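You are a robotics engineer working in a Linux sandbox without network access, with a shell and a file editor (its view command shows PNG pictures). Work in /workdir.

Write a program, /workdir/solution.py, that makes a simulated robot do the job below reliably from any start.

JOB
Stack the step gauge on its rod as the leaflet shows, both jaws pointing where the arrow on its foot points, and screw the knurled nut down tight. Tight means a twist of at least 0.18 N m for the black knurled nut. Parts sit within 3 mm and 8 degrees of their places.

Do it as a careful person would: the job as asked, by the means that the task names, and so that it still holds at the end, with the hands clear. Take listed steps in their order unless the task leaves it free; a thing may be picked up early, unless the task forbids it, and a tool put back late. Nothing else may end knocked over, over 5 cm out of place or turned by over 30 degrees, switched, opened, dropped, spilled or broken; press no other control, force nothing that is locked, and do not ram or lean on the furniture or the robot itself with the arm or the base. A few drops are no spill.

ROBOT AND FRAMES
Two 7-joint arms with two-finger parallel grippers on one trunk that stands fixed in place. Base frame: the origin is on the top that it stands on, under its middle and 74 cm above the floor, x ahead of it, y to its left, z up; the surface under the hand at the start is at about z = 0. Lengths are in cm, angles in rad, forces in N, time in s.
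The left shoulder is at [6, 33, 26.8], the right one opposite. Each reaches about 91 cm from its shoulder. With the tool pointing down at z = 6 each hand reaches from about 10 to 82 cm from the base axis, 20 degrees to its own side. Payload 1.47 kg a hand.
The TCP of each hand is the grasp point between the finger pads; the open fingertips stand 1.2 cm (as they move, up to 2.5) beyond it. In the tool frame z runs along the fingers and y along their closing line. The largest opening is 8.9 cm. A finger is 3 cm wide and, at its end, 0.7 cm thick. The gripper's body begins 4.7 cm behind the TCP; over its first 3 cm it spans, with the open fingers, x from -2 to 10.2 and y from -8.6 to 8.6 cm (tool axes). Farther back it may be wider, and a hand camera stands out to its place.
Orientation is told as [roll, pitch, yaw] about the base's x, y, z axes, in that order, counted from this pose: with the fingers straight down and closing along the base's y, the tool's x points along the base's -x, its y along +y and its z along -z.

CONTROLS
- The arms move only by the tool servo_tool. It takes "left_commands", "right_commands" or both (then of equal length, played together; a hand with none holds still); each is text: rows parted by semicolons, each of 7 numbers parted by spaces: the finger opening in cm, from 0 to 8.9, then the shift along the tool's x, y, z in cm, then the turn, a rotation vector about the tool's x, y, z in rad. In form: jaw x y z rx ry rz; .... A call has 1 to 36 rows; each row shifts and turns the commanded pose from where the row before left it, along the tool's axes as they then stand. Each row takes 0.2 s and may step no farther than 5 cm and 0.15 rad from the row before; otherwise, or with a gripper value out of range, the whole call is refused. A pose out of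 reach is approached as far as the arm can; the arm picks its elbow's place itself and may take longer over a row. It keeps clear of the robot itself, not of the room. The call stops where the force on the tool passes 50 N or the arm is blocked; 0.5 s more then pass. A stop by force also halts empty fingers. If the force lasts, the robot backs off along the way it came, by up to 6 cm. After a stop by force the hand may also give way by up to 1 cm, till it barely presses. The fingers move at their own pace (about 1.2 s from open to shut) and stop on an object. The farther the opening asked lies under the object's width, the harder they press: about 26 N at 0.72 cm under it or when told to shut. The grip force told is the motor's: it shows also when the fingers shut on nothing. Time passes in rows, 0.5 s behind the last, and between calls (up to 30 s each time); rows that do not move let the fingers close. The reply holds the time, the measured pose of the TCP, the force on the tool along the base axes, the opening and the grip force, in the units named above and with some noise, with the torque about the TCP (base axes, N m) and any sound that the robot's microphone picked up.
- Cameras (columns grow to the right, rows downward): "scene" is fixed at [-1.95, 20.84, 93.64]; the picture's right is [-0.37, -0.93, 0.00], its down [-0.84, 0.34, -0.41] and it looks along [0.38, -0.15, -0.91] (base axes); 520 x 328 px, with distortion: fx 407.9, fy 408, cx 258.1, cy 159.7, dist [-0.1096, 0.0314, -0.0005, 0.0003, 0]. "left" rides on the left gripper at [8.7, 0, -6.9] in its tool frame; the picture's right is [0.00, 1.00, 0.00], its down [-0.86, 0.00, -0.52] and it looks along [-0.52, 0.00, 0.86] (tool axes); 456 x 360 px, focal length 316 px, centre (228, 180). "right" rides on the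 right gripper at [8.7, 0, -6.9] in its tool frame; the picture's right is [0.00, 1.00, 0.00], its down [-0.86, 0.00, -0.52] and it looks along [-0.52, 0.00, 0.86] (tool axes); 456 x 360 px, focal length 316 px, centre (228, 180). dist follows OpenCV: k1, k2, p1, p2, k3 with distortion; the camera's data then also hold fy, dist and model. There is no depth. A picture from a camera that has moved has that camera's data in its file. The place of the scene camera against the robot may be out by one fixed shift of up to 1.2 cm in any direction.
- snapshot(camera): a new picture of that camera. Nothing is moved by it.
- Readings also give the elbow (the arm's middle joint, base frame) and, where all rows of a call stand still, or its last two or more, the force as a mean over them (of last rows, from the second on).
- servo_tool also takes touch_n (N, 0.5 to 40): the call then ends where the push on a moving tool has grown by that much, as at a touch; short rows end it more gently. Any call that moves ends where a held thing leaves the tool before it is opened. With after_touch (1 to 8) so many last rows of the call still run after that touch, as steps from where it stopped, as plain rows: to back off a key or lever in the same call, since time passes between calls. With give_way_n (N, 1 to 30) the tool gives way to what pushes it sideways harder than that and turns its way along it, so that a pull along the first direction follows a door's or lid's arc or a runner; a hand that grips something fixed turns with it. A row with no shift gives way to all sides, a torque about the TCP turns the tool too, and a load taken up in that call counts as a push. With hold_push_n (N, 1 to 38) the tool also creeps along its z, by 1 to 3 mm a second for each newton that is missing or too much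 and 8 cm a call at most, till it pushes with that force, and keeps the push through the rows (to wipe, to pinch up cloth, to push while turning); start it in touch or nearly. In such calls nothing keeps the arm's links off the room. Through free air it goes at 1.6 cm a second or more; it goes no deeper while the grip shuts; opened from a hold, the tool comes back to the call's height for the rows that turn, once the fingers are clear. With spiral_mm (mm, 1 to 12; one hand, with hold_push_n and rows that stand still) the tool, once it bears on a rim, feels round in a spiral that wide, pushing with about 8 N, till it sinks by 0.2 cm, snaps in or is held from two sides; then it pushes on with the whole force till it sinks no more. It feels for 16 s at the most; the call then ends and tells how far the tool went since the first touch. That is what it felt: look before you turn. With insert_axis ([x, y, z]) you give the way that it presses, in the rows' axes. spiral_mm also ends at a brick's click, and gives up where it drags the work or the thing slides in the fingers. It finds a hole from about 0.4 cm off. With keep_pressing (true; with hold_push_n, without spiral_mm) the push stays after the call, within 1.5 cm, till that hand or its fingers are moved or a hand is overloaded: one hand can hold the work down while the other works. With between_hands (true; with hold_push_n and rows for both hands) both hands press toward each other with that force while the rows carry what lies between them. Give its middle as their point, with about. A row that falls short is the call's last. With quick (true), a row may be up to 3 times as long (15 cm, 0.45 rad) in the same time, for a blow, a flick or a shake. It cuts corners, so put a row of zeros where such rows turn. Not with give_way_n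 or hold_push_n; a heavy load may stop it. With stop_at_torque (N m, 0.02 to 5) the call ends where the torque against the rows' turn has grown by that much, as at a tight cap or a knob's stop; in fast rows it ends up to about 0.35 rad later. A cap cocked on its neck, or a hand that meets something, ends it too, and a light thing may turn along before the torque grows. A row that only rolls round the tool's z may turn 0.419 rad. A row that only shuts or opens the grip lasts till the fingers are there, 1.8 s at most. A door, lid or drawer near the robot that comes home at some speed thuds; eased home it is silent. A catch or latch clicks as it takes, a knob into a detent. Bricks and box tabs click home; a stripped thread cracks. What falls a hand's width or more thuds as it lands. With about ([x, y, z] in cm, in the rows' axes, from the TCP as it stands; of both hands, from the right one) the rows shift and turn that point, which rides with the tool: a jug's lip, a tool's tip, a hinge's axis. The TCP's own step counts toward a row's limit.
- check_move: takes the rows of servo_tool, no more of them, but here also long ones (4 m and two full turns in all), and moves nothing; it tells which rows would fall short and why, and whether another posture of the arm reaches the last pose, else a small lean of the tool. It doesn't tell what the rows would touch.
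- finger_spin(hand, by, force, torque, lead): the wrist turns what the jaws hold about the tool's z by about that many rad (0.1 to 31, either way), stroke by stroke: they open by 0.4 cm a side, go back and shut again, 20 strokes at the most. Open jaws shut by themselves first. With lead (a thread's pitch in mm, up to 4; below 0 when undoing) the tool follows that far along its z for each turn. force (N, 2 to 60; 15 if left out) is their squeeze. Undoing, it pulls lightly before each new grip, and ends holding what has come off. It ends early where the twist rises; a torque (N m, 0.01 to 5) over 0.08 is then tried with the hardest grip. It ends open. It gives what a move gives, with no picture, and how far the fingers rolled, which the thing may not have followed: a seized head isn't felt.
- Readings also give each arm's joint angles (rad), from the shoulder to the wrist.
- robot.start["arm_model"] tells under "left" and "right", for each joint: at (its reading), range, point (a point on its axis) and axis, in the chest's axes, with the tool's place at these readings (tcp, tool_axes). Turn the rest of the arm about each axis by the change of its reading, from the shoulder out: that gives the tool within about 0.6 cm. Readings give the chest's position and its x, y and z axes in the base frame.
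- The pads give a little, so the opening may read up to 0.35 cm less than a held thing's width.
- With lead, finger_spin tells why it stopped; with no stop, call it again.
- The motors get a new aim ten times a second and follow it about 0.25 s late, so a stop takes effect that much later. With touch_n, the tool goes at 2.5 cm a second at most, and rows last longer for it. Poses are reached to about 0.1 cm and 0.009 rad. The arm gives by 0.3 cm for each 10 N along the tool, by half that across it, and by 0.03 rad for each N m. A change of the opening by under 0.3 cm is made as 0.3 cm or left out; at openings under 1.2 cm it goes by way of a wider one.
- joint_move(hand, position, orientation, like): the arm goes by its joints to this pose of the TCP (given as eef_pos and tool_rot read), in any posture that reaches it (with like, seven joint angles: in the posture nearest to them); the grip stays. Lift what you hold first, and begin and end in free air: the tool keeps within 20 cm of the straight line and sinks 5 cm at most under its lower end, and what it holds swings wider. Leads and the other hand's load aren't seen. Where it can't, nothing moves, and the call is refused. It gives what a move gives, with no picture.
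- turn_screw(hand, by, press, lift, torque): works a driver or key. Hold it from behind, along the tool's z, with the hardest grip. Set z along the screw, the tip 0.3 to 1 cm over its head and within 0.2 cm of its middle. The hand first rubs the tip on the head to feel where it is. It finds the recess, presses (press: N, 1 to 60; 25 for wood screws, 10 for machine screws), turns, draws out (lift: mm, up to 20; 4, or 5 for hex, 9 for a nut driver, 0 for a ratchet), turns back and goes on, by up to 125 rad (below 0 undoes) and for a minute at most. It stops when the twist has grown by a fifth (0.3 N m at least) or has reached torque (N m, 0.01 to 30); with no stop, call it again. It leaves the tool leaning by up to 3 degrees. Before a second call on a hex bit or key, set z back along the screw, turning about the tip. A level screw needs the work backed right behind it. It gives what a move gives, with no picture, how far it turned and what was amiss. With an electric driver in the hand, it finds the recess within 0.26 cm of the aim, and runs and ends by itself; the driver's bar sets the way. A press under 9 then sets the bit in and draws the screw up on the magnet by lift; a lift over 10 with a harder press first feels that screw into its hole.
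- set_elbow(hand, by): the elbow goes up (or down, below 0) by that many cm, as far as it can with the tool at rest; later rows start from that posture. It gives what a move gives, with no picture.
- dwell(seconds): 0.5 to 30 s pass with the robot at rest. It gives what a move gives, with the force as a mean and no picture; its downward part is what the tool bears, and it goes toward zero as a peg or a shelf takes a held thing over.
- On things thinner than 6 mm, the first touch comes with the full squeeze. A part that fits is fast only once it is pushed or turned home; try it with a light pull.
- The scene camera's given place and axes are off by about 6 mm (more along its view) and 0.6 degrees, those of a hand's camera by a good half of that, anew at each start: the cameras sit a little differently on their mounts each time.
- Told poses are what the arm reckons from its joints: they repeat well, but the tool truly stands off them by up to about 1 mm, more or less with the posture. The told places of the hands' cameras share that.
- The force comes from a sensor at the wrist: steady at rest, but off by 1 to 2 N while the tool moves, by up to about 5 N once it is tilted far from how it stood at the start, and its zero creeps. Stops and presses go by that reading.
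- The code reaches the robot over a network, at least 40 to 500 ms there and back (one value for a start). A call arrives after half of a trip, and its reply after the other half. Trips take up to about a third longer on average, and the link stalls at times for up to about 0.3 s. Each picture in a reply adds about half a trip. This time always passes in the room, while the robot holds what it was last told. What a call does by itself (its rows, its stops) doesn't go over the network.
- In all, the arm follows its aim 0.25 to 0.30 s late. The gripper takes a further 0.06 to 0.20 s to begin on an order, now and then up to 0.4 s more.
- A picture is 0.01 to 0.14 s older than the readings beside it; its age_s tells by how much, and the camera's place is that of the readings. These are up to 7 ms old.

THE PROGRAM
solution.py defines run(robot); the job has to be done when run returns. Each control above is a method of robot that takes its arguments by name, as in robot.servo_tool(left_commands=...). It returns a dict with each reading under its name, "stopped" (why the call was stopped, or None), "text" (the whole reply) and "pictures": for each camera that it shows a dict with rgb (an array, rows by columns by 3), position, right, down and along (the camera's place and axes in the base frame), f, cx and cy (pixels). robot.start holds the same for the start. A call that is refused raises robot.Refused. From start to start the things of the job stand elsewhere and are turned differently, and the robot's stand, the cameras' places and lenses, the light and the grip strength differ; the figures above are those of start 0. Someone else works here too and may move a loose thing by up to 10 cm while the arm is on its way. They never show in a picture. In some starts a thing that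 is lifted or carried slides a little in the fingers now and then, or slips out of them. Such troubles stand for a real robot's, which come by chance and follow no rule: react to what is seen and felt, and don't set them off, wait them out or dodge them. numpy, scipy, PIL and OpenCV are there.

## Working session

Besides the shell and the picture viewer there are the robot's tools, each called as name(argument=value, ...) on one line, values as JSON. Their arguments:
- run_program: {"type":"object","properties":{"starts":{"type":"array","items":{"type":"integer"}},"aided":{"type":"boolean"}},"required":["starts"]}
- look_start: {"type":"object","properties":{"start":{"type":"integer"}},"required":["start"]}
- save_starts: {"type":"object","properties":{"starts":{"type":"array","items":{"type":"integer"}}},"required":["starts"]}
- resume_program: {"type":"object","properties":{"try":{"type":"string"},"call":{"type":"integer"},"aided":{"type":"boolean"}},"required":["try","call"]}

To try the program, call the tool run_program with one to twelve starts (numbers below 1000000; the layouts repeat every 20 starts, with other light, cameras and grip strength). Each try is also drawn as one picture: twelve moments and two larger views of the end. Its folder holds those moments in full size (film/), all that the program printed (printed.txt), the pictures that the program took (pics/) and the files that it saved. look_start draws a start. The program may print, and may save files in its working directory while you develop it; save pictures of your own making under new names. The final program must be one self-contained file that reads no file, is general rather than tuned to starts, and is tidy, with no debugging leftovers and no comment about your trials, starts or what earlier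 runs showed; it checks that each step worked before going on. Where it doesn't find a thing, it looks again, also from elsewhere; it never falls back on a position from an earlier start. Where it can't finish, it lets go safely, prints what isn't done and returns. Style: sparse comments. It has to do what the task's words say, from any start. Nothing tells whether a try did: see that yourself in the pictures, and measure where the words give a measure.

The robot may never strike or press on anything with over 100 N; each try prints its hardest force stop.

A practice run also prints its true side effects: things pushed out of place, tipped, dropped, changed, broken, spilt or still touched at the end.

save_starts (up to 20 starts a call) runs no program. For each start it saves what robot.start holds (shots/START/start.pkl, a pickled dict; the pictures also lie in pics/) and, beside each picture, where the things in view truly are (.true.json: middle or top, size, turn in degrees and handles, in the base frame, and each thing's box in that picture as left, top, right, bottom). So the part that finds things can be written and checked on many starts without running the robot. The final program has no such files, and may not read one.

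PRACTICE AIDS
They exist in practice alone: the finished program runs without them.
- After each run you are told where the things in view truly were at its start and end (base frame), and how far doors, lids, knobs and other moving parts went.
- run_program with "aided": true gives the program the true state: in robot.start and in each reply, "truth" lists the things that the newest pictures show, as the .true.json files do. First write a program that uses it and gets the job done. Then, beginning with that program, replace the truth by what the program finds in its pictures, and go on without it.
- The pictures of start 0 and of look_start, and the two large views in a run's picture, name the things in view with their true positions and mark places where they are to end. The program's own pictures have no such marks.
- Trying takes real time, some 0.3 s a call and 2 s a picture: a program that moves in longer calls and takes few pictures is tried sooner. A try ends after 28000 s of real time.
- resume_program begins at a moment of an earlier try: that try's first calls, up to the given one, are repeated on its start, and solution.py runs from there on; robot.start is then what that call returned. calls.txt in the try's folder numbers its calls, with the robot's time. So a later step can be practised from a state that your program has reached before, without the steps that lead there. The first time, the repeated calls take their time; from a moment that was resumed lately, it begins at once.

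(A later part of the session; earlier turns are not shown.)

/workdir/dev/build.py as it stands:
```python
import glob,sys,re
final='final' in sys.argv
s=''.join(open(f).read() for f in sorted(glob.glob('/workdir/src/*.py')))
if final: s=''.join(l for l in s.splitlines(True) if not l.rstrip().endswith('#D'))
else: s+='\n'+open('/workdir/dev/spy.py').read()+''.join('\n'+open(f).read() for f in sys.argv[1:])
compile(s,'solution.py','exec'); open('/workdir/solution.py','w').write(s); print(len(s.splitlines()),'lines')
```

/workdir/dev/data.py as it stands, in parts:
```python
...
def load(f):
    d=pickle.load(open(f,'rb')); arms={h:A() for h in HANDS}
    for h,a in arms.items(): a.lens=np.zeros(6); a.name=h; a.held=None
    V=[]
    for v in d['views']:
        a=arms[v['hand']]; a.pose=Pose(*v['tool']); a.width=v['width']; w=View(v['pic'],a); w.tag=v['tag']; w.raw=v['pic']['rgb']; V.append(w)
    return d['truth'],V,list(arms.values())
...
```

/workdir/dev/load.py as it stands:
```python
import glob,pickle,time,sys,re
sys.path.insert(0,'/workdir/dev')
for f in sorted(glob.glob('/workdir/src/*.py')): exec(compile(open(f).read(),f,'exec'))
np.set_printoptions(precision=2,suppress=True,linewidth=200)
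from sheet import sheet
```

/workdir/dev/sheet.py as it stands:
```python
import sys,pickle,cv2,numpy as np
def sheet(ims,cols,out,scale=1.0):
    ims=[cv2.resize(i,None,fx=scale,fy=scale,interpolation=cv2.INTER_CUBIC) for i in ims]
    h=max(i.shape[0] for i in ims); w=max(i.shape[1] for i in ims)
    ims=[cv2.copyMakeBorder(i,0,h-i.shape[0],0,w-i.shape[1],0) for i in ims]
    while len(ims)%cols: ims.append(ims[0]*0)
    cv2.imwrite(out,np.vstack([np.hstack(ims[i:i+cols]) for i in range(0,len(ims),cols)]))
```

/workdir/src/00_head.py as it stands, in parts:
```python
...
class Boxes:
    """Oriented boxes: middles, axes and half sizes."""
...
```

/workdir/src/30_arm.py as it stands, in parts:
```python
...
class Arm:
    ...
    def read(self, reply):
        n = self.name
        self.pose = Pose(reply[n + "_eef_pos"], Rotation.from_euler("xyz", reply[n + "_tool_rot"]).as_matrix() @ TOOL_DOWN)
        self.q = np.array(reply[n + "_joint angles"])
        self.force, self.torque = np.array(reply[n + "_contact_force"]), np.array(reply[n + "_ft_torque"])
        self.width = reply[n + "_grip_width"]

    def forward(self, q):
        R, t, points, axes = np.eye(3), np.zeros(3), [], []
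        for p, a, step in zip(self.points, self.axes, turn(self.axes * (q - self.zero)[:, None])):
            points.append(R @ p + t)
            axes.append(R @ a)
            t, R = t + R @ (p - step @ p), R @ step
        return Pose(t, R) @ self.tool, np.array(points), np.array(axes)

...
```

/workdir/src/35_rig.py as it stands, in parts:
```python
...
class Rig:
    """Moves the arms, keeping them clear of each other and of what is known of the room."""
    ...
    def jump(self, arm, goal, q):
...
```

```bash
cd /workdir && for s in 105 116; do echo == $s; awk '/^pick jaw/{n++} n==1' runs/011_start$s/log.txt | grep -v '^  #' | grep -vE 'feel 0.(65|52|39)' | cut -c1-110 | head -52; done
```

```text
== 105
pick jaw left lean -0 [-3.7 -0.   2.2] 2.4 2.4
hover jaw err [ 0.05 -0.03 -0.24] t0.4/0.0 score 9.9 0.81 (11.678452850509487, 0.8302358811116198)
held prior jaw err [ 0.03 -0.02  0.25] t0.6/1.0 score 0.0 0.00
held fit jaw err [-0.08 -0.05  0.25] t0.6/1.0 score 10.6 0.84 rot 0.0
held fit jaw err [ 0.04 -0.05  0.15] t0.7/1.0 score 11.1 0.86 rot 0.1
place True lean -0 [28.2   1.15  7.84]
held prior jaw err [-0.12  0.01  0.22] t0.3/0.0 score 0.0 0.00
held fit jaw err [-0.09 -0.    0.22] t0.3/0.0 score 11.3 0.87 rot 0.0
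held fit jaw err [-0.02 -0.    0.16] t0.3/0.0 score 11.0 0.86 rot 0.1
foot foot err [0.04 0.04 0.  ] yaw 0.09 t0.0 score 21.6 0.00 (31.355042892769287, 0.8586015787477592)
held prior jaw err [-0.13  0.06  0.26] t0.3/0.0 score 0.0 0.00
held fit jaw err [-0.13  0.05  0.26] t0.3/0.0 score 10.3 0.82 rot 0.0
held fit jaw err [-0.09  0.05  0.24] t0.8/0.0 score 10.1 0.81 rot -1.0
foot foot err [0.05 0.06 0.  ] yaw 0.13 t0.0 score 21.6 0.00 (25.539942293458832, 0.841329461354325)
TRIAL own [0.15 0.   0.  ]
  feel 0.26 [ 0.5 -0.1 -0.1] [0.15 0.   0.  ] [-0.07  0.02 -0.02]
  feel 0.13 [-1.2  0.3  2.4] [ 0.16 -0.    0.  ] [-0.06  0.    0.07]
  feel 0.07 [-1.2  0.3  2.5] [0.12 0.01 0.  ] [-0.05  0.    0.09]
  feel 0.01 [-1.   0.6  3.2] [0.08 0.02 0.  ] [-0.05  0.01  0.11]
  feel 0.00 [-1.1  0.8  3.3] [0.05 0.04 0.  ] [-0.04  0.01  0.08]
  feel 0.00 [-1.3  0.7  2.8] [0.02 0.06 0.  ] [-0.02 -0.01  0.08]
  feel 0.00 [-0.1  0.1  1.4] [-0.02  0.08  0.  ] [ 0.01 -0.02  0.07]
RESULT own 0.15 -0.46 [-0.02  0.08  0.  ]
TRIAL own [-0.08  0.18  0.  ]
  feel 0.26 [ 0.2  0.  -0.1] [-0.08  0.18  0.  ] [-0.03  0.04  0.  ]
  feel 0.13 [ 0.5 -0.3  0.1] [-0.08  0.18  0.  ] [-0.02  0.04  0.  ]
  feel 0.00 [ 0.4 -0.9  0.3] [-0.08  0.18  0.  ] [-0.04  0.02  0.06]
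  feel 0.00 [ 0.6 -1.1  0.4] [-0.07  0.16  0.  ] [-0.05  0.05  0.05]
RESULT own 0.2 -0.49 [-0.07  0.16  0.  ]
TRIAL own [-0.2  -0.23  0.  ]
  feel 0.27 [ 0.1 -0.1 -0.2] [-0.2  -0.23  0.  ] [-0.04  0.01 -0.  ]
  feel 0.14 [0.3 0.  0.9] [-0.2  -0.23  0.  ] [-0.04 -0.    0.05]
  feel 0.03 [0.  0.1 3.3] [-0.2  -0.23  0.  ] [-0.03 -0.01  0.14]
  feel 0.00 [0.2 0.1 3.4] [-0.2  -0.23  0.  ] [-0.03 -0.01  0.17]
  feel 0.00 [ 0.  -0.1  3.3] [-0.2  -0.23  0.  ] [-0.03 -0.01  0.17]
  feel 0.00 [0.  0.1 3.2] [-0.2  -0.23  0.  ] [-0.03 -0.01  0.17]
RESULT own 0.3 -0.41 [-0.2  -0.23  0.  ]
  feel 0.26 [-0.5  0.5 -0.1] [-0.    0.01  0.  ] [ 0.03 -0.04  0.05]
  feel 0.13 [-0.2  0.2 -0.1] [-0.01  0.02  0.  ] [-0.01 -0.02  0.05]
  feel 0.00 [-0.1  0.4 -0.1] [-0.01  0.02  0.  ] [-0.01 -0.02  0.16]
  feel 0.00 [-0.5  0.4  0.3] [-0.01  0.02  0.  ] [-0.03 -0.02  0.1 ]
down 6.9 [-0.4  0.2 -0.1] [-0.01  0.02  0.  ] [-0.09  0.13  0.82]
down 4.7 [-0.1 -0.2  0.4] [-0.02  0.02  0.  ] [ 0.03 -0.06  0.01]
down 2.5 [ 0.1  0.3 -0.1] [-0.02  0.02  0.  ] [ 0.05 -0.08 -0.09]
down 0.3 [-0.7  0.4  0.1] [-0.02  0.02  0.  ] [ 0.07 -0.14 -0.07]
  feel 0.80 [-0.5  0.6  0. ] [-0.03  0.03  0.  ] [ 0.11 -0.14 -0.12]
  feel 0.67 [-0.2  0.5  0.2] [-0.03  0.03  0.  ] [ 0.13 -0.16 -0.12]
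  feel 0.55 [-0.5  0.5  0.3] [-0.04  0.04  0.  ] [ 0.13 -0.17 -0.02]
  feel 0.43 [-0.5  0.4 -0.3] [-0.04  0.05  0.  ] [ 0.13 -0.19 -0.1 ]
  feel 0.30 [-0.2  0.5 -0.2] [-0.05  0.05  0.  ] [ 0.12 -0.14 -0.09]
  feel 0.17 [-0.3  0.5 -0.2] [-0.05  0.06  0.  ] [ 0.12 -0.17 -0.12]
  feel 0.04 [-0.3  0.7  0.1] [-0.06  0.07  0.  ] [ 0.12 -0.18 -0.02]
== 116
pick jaw right lean -0 [-3.7 -0.   2.2] 2.4 2.4
hover jaw err [0.06 0.11 0.  ] t0.0/0.0 score 11.2 0.75 (8.561440026967583, 0.696045049637591)
held prior jaw err [-0.1  -0.02  0.08] t0.1/0.0 score 0.0 0.00
held fit jaw err [ 0.07 -0.05  0.08] t0.1/0.0 score 10.3 0.81 rot 0.0
held fit jaw err [-0.15 -0.04  0.26] t0.2/0.0 score 10.8 0.84 rot -0.1
place True lean -0 [ 24.45 -10.09   7.65]
held prior jaw err [ 0.08  0.05 -0.  ] t0.1/0.0 score 0.0 0.00
held fit jaw err [ 0.05  0.14 -0.  ] t0.1/0.0 score 8.2 0.75 rot 0.0
held fit jaw err [-0.23  0.12  0.28] t0.9/0.0 score 10.7 0.85 rot -0.9
foot foot err [-0.12  0.04 -0.  ] yaw -0.16 t0.0 score 19.1 0.00 (28.850489601311928, 0.8561853835083018)
held prior jaw err [-0.23  0.05  0.22] t0.4/1.0 score 0.0 0.00
held fit jaw err [-0.18  0.12  0.22] t0.4/1.0 score 10.2 0.83 rot 0.0
held fit jaw err [-0.15  0.12  0.19] t0.2/1.0 score 10.1 0.83 rot 0.2
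foot foot err [-0.11  0.04 -0.  ] yaw -0.13 t0.0 score 19.1 0.00 (24.8644659567682, 0.8458890975382453)
TRIAL own [0.15 0.   0.  ]
  feel 0.26 [ 0.  -0.1  0.2] [0.15 0.   0.  ] [-0.07  0.   -0.05]
  feel 0.14 [ 0.  -0.2  0.2] [0.15 0.   0.  ] [-0.07  0.    0.05]
  feel 0.02 [ 0.1 -0.2  0.2] [0.15 0.   0.  ] [-0.07  0.01 -0.01]
  feel 0.00 [ 0.  -0.1  0.2] [0.15 0.   0.  ] [-0.07  0.02  0.03]
RESULT own 0.15 -0.49 [0.15 0.   0.  ]
TRIAL own [-0.08  0.18  0.  ]
  feel 0.26 [0.2 0.2 0.4] [-0.08  0.18  0.  ] [-0.    0.01  0.  ]
  feel 0.15 [0.  0.2 2.9] [-0.08  0.18  0.  ] [0.02 0.03 0.1 ]
  feel 0.10 [0.6 0.7 3.3] [-0.08  0.18  0.  ] [0.02 0.03 0.15]
  feel 0.07 [-0.4  0.2  3.9] [-0.06  0.21  0.  ] [-0.03  0.    0.07]
  feel 0.05 [-0.3  0.2  4. ] [-0.06  0.21  0.  ] [-0.03  0.    0.07]
  feel 0.04 [-0.2  0.2  3.9] [-0.06  0.21  0.  ] [-0.02  0.    0.08]
  feel 0.02 [-0.2  0.2  3.8] [-0.06  0.21  0.  ] [-0.02  0.    0.1 ]
RESULT own 0.2 -0.37 [-0.06  0.21  0.  ]
TRIAL own [-0.2  -0.23  0.  ]
  feel 0.26 [ 0.   0.  -0.1] [-0.2  -0.23  0.  ] [-0.04  0.01 -0.05]
  feel 0.13 [0.2 0.2 0.9] [-0.2  -0.23  0.  ] [-0.02  0.01 -0.01]
  feel 0.03 [-0.1  0.   2.9] [-0.2  -0.23  0.  ] [-0.01  0.02  0.07]
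  feel 0.00 [0.3 0.5 3.5] [-0.2  -0.23  0.  ] [-0.01  0.02  0.1 ]
  feel 0.00 [0.4 0.5 3.6] [-0.18 -0.2   0.  ] [-0.02 -0.01  0.1 ]
  feel 0.00 [0.3 0.5 3.5] [-0.16 -0.18  0.  ] [-0.04 -0.03  0.1 ]
RESULT own 0.3 -0.40 [-0.16 -0.18  0.  ]
  feel 0.26 [ 0.  -0.1  0.1] [0. 0. 0.] [-0.02 -0.03 -0.05]
  feel 0.14 [-0.1  0.1  0. ] [0. 0. 0.] [-0.06 -0.04 -0.04]
  feel 0.01 [0.5 0.2 0.4] [0. 0. 0.] [-0.02 -0.03 -0.03]
  feel 0.00 [0.8 0.4 0.5] [0.01 0.   0.  ] [-0.03 -0.03 -0.02]
down 6.9 [3.6 0.3 1.2] [0.01 0.   0.  ] [ 0.04 -0.01  0.03]
down 4.7 [2.  0.3 0. ] [0.06 0.01 0.  ] [ 0.08 -0.04 -0.02]
down 2.5 [ 1.  -0.7 -0.2] [0.09 0.01 0.  ] [ 0.09 -0.02 -0.04]
down 0.3 [ 0.3 -0.1  0.2] [0.1 0.  0. ] [ 0.11  0.   -0.1 ]
  feel 0.80 [ 0.2 -0.2  0.2] [0.11 0.   0.  ] [ 0.01 -0.01 -0.02]
  feel 0.68 [ 0.3 -0.2  0.2] [0.11 0.   0.  ] [-0.03 -0.02 -0.04]
  feel 0.55 [ 0.1 -0.9  0.5] [0.11 0.   0.  ] [ 0.01  0.01 -0.03]
  feel 0.44 [-0.2 -1.   2.5] [ 0.11 -0.01  0.  ] [-0.01  0.02  0.01]
  feel 0.38 [-0.1 -0.8  2.8] [ 0.1  -0.05  0.  ] [-0.01  0.06  0.07]
seated -0.13714285714285712 [ 0.09  0.01 -0.15]
probe F [ 0.2 -0.4  1.5] T [0.01 0.06 0.  ] part-foot [0.05 0.05 5.7 ] tilt 2 foot [27.9, -9.2, 7.3] 13.0 0
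```

```bash
cd /workdir && awk '/^pick 30/{n++} n==1' runs/011_start113/log.txt | cut -c1-260 | head -24; echo ...; tail -8 runs/011_start113/log.txt | cut -c1-220; echo; tail -12 runs/011_start117/log.txt | cut -c1-170; echo; tail -12 runs/011_start115/log.txt | cut -c1-170
```

```text
pick 30 mm steel block left lean 20 [0.   1.75 1.76] 2.4 2.4
  #47 96s servo l [36.05, 11.12, 9.43] [0.002, 0.016, 1.723] F [-0.4, -0.4, -0.2] T [0.08, -0.06, -0.01] w 3.23 0.0   
  #48 97s joint l [36.0, 11.12, 23.05] [0.0, 0.018, 1.723] F [-0.7, -0.6, 0.0] T [0.09, -0.11, 0.0] w 3.23 0.1   dq 0.00
  #49 99s joint l [36.64, 11.48, 19.13] [0.284, 0.005, 0.637] F [-0.6, -0.3, 0.0] T [0.09, -0.09, -0.01] w 3.23 0.0   dq 0.01
  #50 101s joint l [37.67, 10.23, 23.0] [-0.009, 0.341, -0.48] F [-0.5, -0.1, 0.2] T [0.05, -0.09, -0.01] w 3.23 0.0   dq 0.03
  #51 103s joint l [37.66, 10.29, 10.72] [-0.009, 0.351, -0.48] F [-0.5, 0.0, 0.1] T [0.03, -0.09, 0.0] w 3.19 0.1   dq 0.01
  #52 snapshot left
hover 30 mm s err [-0.06 -0.11 -0.3 ] t0.8/0.0 score 6.6 0.77 (6.145430078845659, 0.7818211167357384)
  #53 104s servo l [37.65, 10.24, 10.75] [-0.01, 0.337, -0.473] F [-0.5, -0.1, -0.2] T [0.03, -0.08, 0.0] w 3.23 0.0   
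  #54 107s servo l [37.51, 10.17, 4.73] [-0.01, 0.338, -0.473] F [-0.7, -0.2, 0.3] T [0.06, -0.13, -0.01] w 3.23 0.0   
  #55 109s servo l [37.54, 10.2, 4.72] [-0.01, 0.338, -0.473] F [-0.5, -0.1, 0.5] T [0.07, -0.11, -0.02] w 2.4 27.9   
  #56 111s servo l [37.55, 10.24, 10.73] [-0.01, 0.337, -0.473] F [-0.9, -0.4, -1.5] T [0.08, -0.14, -0.03] w 2.4 27.5   
  #57 snapshot left
held prior 30 mm s err [-0.14  0.01  0.26] t0.9/0.0 score 0.0 0.00
held fit 30 mm s err [-0.05 -0.11  0.29] t0.9/0.0 score 10.2 0.92 rot 0.0
held fit 30 mm s err [-0.01 -0.11  0.23] t1.1/0.0 score 10.1 0.91 rot -0.2
place True lean 20 [34.04 -0.14  5.2 ]
place True lean 20 [34.04 -0.14  5.2 ]
place False lean 20 [46.6  27.69  3.2 ]
  #58 113s joint l [37.59, 10.2, 23.02] [-0.005, 0.337, -0.469] F [-0.7, -0.5, -1.3] T [0.09, -0.15, -0.03] w 2.4 27.5   dq 0.04
  REFUSED joint_move left it found no way there; nothing moved {'position': [42.748, 18.4, 19.954], 'like': [-0.061, 0.128, 0.474, 1.958, -0.07, 1.479, -0.028]} from [-0.89, 0.209, 1.571, 1.991, -0.122, 1.482, -2.862]
  REFUSED joint_move left it found no way there; nothing moved {'position': [46.6, 27.688, 19.0], 'like': [0.759, 0.127, -0.6, 1.996, -0.036, 1.372, 2.836]} from [-0.89, 0.209, 1.571, 1.991, -0.122, 1.482, -2.862]
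place False lean 10 [46.31 27.84  3.67]
  REFUSED joint_move left it found no way there; nothing moved {'position': [42.721, 18.82, 19.595], 'like': [-0.109, 0.06, 0.535, 2.043, -0.109, 1.387, 0.012]} from [-0.89, 0.209, 1.571, 1.991, -0.122, 1.482, -2.862]
...
  #72 snapshot left
inspect 30 mm s err [-0.06 -0.13  0.  ] t90.0/90.0 score 7.7 0.64 2 {'15 mm': -3.7, 'nut': -5.7, 'colla': -11.3, '10 mm': -8.9, '20 mm': 2.5}
pick 30 mm steel block left lean 60 [ 0.    2.09 -1.87] 2.4 2.4
  #73 143s servo l [45.0, 28.51, 9.42] [-0.002, 0.018, 2.241] F [-0.4, -0.5, -0.2] T [0.09, -0.06, -0.01] w 4.29 0.1   
  #74 144s joint l [45.01, 28.5, 23.07] [-0.003, 0.019, 2.241] F [-0.7, 0.0, -0.1] T [0.0, -0.09, -0.01] w 4.29 0.1   dq 0.00
  #75 147s joint l [48.59, 28.56, 23.05] [-0.003, 1.047, 0.054] F [-0.8, -0.3, 0.1] T [0.01, -0.13, -0.07] w 4.29 0.0   dq 0.00
  #76 149s joint l [47.68, 28.59, 21.02] [-0.002, 1.049, 0.054] F [-0.2, -0.6, 0.3] T [0.04, -0.12, -0.12] w 4.29 0.1 stopped (left hand): the arm was blocked; the commanded pose is now the measured one {'the left wrist 
END 0 19.023289078

inspect jaw err [-0.03  0.01 -0.24] t1.1/0.0 score 10.4 0.82 2 {}
pick jaw right lean 10 [ 0.03 -0.    2.43] 2.4 2.4
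  #163 317s servo r [29.02, -11.78, 9.45] [0.0, 0.016, -0.04] F [-0.2, -0.6, 0.5] T [0.11, -0.02, 0.03] w 3.2 0.1   
  #164 323s joint r [27.46, -10.45, 10.52] [-0.016, 0.18, 2.36] F [-0.1, -0.4, 0.3] T [0.09, 0.0, 0.04] w 3.2 0.1   dq 0.06
  #165 snapshot right
hover jaw err [-0.01 -0.02 -0.26] t1.1/0.0 score 10.0 0.84 (10.16616707591772, 0.8585691316421924)
  #166 325s servo r [27.45, -10.45, 10.52] [-0.015, 0.18, 2.362] F [-0.1, -0.5, 0.2] T [0.1, 0.0, 0.04] w 3.2 0.0   
  #167 329s servo r [27.55, -10.46, 4.54] [-0.015, 0.18, 2.362] F [0.1, -0.1, 0.2] T [0.02, 0.02, 0.02] w 3.2 0.1   
  #168 330s servo r [27.54, -10.47, 4.55] [-0.017, 0.183, 2.36] F [-0.2, -0.2, 0.3] T [0.04, -0.01, 0.03] w 1.6 0.1   
  #169 332s servo r [27.54, -10.46, 4.55] [-0.017, 0.183, 2.36] F [-0.1, -0.4, 0.1] T [0.07, -0.01, 0.03] w 3.2 0.1   
  #170 334s servo r [27.47, -10.49, 10.6] [-0.019, 0.184, 2.361] F [-0.1, 0.2, 0.1] T [-0.02, 0.0, 0.02] w 3.2 0.1   
END 1 20.69037813

hover jaw err [ 0.05 -0.02  0.  ] t0.0/0.0 score 13.1 0.82 (10.991310138730665, 0.8001255200117012)
  #147 233s servo r [38.99, -20.83, 10.49] [0.0, -0.002, -0.827] F [0.0, -0.4, 0.1] T [0.07, 0.0, 0.0] w 3.17 0.0   
  #148 236s servo r [39.05, -20.76, 4.51] [0.0, -0.002, -0.827] F [0.1, -0.6, 0.3] T [0.12, 0.02, 0.01] w 3.17 0.0   
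  #149 239s servo r [39.05, -20.78, 4.52] [0.0, -0.002, -0.827] F [-0.1, -3.3, 3.5] T [0.05, -0.05, 0.0] w 2.41 24.9   
  #150 241s servo r [39.01, -20.79, 10.48] [0.0, -0.002, -0.827] F [0.4, -0.5, -1.1] T [0.11, 0.08, 0.0] w 2.41 25.2   
  #151 snapshot right
held prior jaw err [-0.03  0.02  0.04] t0.1/0.0 score 0.0 0.00
held fit jaw err [-0.04  0.08  0.04] t0.1/0.0 score 10.3 0.81 rot 0.0
held fit jaw err [-0.13  0.08  0.13] t0.2/0.0 score 10.7 0.83 rot -0.1
place True lean -0 [30.19  3.44  7.72]
  #152 243s joint r [39.48, -20.66, 21.47] [0.016, -0.009, -0.827] F [0.4, -0.9, 1.8] T [0.17, 0.03, 0.02] w 1.48 0.0 stopped (right hand): the held thing left the tool; 
END 1 15.007132557
```

```bash
cd /workdir && tail -2 runs/011_start113/log.txt | cut -c150-; awk '/^pick 30/{n++} n==1' runs/011_start113/log.txt | grep -v REFUSED | grep -v ^place| cut -c1-90 | sed -n 16,30p; cat > solution.py <<'E'
exec(open('/workdir/dev/load.py').read()) if False else None
E
python3 dev/build.py >/dev/null; cat >> solution.py <<'E'

def run(robot):
    rig=Rig(robot,lambda:Boxes()); arm=rig.arms[0]; q0=arm.q.copy(); print(q0)
    def go(q,back=True):
        q=np.array(q); P=arm.forward(q)[0]
        try:
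            rig.jump(arm,P,q); print('ok',q,P.p,'dq',np.abs(arm.q-q).max().round(2))
            if back: rig.jump(arm,arm.forward(q0)[0],q0)
        except robot.Refused as e: print('refused',q,P.p)
    t=np.array([-0.061, 0.128, 0.474, 1.958, -0.07, 1.479, -0.028])
    go(np.r_[q0[:6],-1.5]); go(np.r_[q0[:6],0]); go(np.r_[q0[:6],2])
    go(np.r_[t[:6],q0[6]]); go(np.r_[t[:6],-2]); go(np.r_[t[:6],-1]); go(t)
    go((t+q0)/2)
E
```

```text
s blocked; the commanded pose is now the measured one {'the left wrist leant on something, up to 86 N': '', 'stops so far': 1, 'stopped (left hand)': 'the arm was blocked; the commanded pose is now the measured one'} dq 0.20

held fit 30 mm s err [-0.01 -0.11  0.23] t1.1/0.0 score 10.1 0.91 rot -0.2
  #58 113s joint l [37.59, 10.2, 23.02] [-0.005, 0.337, -0.469] F [-0.7, -0.5, -1.3] T [0.
  #59 119s joint l [47.5, 28.59, 23.01] [0.005, 1.045, 0.061] F [-0.8, 0.0, -1.2] T [0.0, 
  #60 120s joint l [47.47, 28.66, 8.76] [0.003, 1.051, 0.061] F [-1.0, -0.5, -1.2] T [0.04
  #61 snapshot left
held prior 30 mm s err [-0.06  0.03  0.26] t40.2/41.0 score 0.0 0.00
held fit 30 mm s err [-0.04 -0.06  0.26] t40.2/41.0 score 9.5 0.88 rot 0.0
held fit 30 mm s err [-0.05 -0.06  0.27] t40.3/41.0 score 9.5 0.87 rot 0.1
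  #62 124s servo l [47.43, 28.63, 3.55] [0.005, 1.051, 0.061] F [-1.0, -0.4, -0.6] T [0.03
  #63 128s servo l [47.5, 28.63, 2.56] [0.002, 1.051, 0.059] F [-0.8, -0.1, 0.9] T [-0.02,
  #64 129s servo l [47.5, 28.63, 2.56] [0.002, 1.051, 0.059] F [-0.8, -0.3, 0.3] T [0.01, 
  #65 131s servo l [47.53, 28.64, 8.6] [0.002, 1.047, 0.06] F [-0.4, -0.5, 0.2] T [0.03, -
  #66 133s servo l [47.47, 28.61, 8.53] [0.002, 1.047, 0.057] F [-0.5, -0.4, 0.0] T [0.02,
  #67 134s joint l [47.5, 28.61, 23.01] [0.002, 1.045, 0.058] F [-0.9, -0.6, 0.0] T [0.04,
  #68 136s joint l [45.04, 28.56, 22.99] [-0.003, 0.019, 0.672] F [-0.7, -0.5, -0.1] T [0.
```

resume_program(try="011_start113", call=58)

```text
start 113: the program ran to its end; ended at 148 s after 13 calls; force stops 0; side effects: sg is still touched; picture: runs/012_start113/film.png
truly, at the start (base frame, cm): step gauge foot middle [34.3, -1.9, 7.3], turned -172.0 degrees; tall steel stacking block middle [36.1, 11.1, 3.3], turned -28.0 degrees; measuring jaw middle [43.5, -12.8, 2.0], turned -25.0 degrees; white ceramic stacking block middle [26.0, 24.7, 2.8], turned -156.0 degrees; grey carbide stacking block middle [26.2, 10.7, 2.3], turned 5.0 degrees; measuring jaw middle [31.3, -16.4, 2.3], turned 164.0 degrees; short steel stacking block middle [37.1, 17.0, 2.6], turned -24.0 degrees; blue thrust collar middle [35.7, -26.9, 2.3], turned 66.0 degrees; black knurled nut middle [39.6, -19.9, 2.6], turned 73.0 degrees; grey step gauge board middle [30.6, 17.2, 0.9], turned -99.0 degrees; beige step gauge board middle [34.0, -19.8, 0.9], turned -97.0 degrees; step gauge leaflet middle [59.4, -5.0, 13.3], turned -91.0 degrees
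truly, at the end (base frame, cm): step gauge foot middle [34.3, -1.9, 7.3], turned -172.0 degrees; tall steel stacking block middle [36.1, 10.9, 21.5], turned -27.0 degrees; short steel stacking block middle [37.1, 17.0, 2.6], turned -24.0 degrees; grey step gauge board middle [30.6, 17.2, 0.9], turned -99.0 degrees; step gauge leaflet middle [59.4, -5.0, 13.3], turned -91.0 degrees; yellow polishing cloth middle [10.0, -73.3, 1.9], its own corners [[4.5, -73.5, 0.1], [10.0, -81.5, 0.1], [15.1, -81.2, 0.5], [8.9, -59.4, 0.1]], 27% lying open
[-0.89  0.21  1.57  1.99 -0.12  1.48 -2.86]
ok [-0.89  0.21  1.57  1.99 -0.12  1.48 -1.5 ] [37.62 10.17 23.02] dq 0.01
ok [-0.89  0.21  1.57  1.99 -0.12  1.48  0.  ] [37.62 10.17 23.02] dq 0.02
ok [-0.89  0.21  1.57  1.99 -0.12  1.48  2.  ] [37.62 10.17 23.02] dq 0.06
ok [-0.06  0.13  0.47  1.96 -0.07  1.48 -2.86] [42.75 18.42 19.95] dq 0.01
ok [-0.06  0.13  0.47  1.96 -0.07  1.48 -2.  ] [42.75 18.42 19.95] dq 0.0
refused [-0.06  0.13  0.47  1.96 -0.07  1.48 -1.  ] [42.75 18.42 19.95]
refused [-0.06  0.13  0.47  1.96 -0.07  1.48 -0.03] [42.75 18.42 19.95]
refused [-0.48  0.17  1.02  1.97 -0.1   1.48 -1.45] [40.22 14.06 20.31]
```

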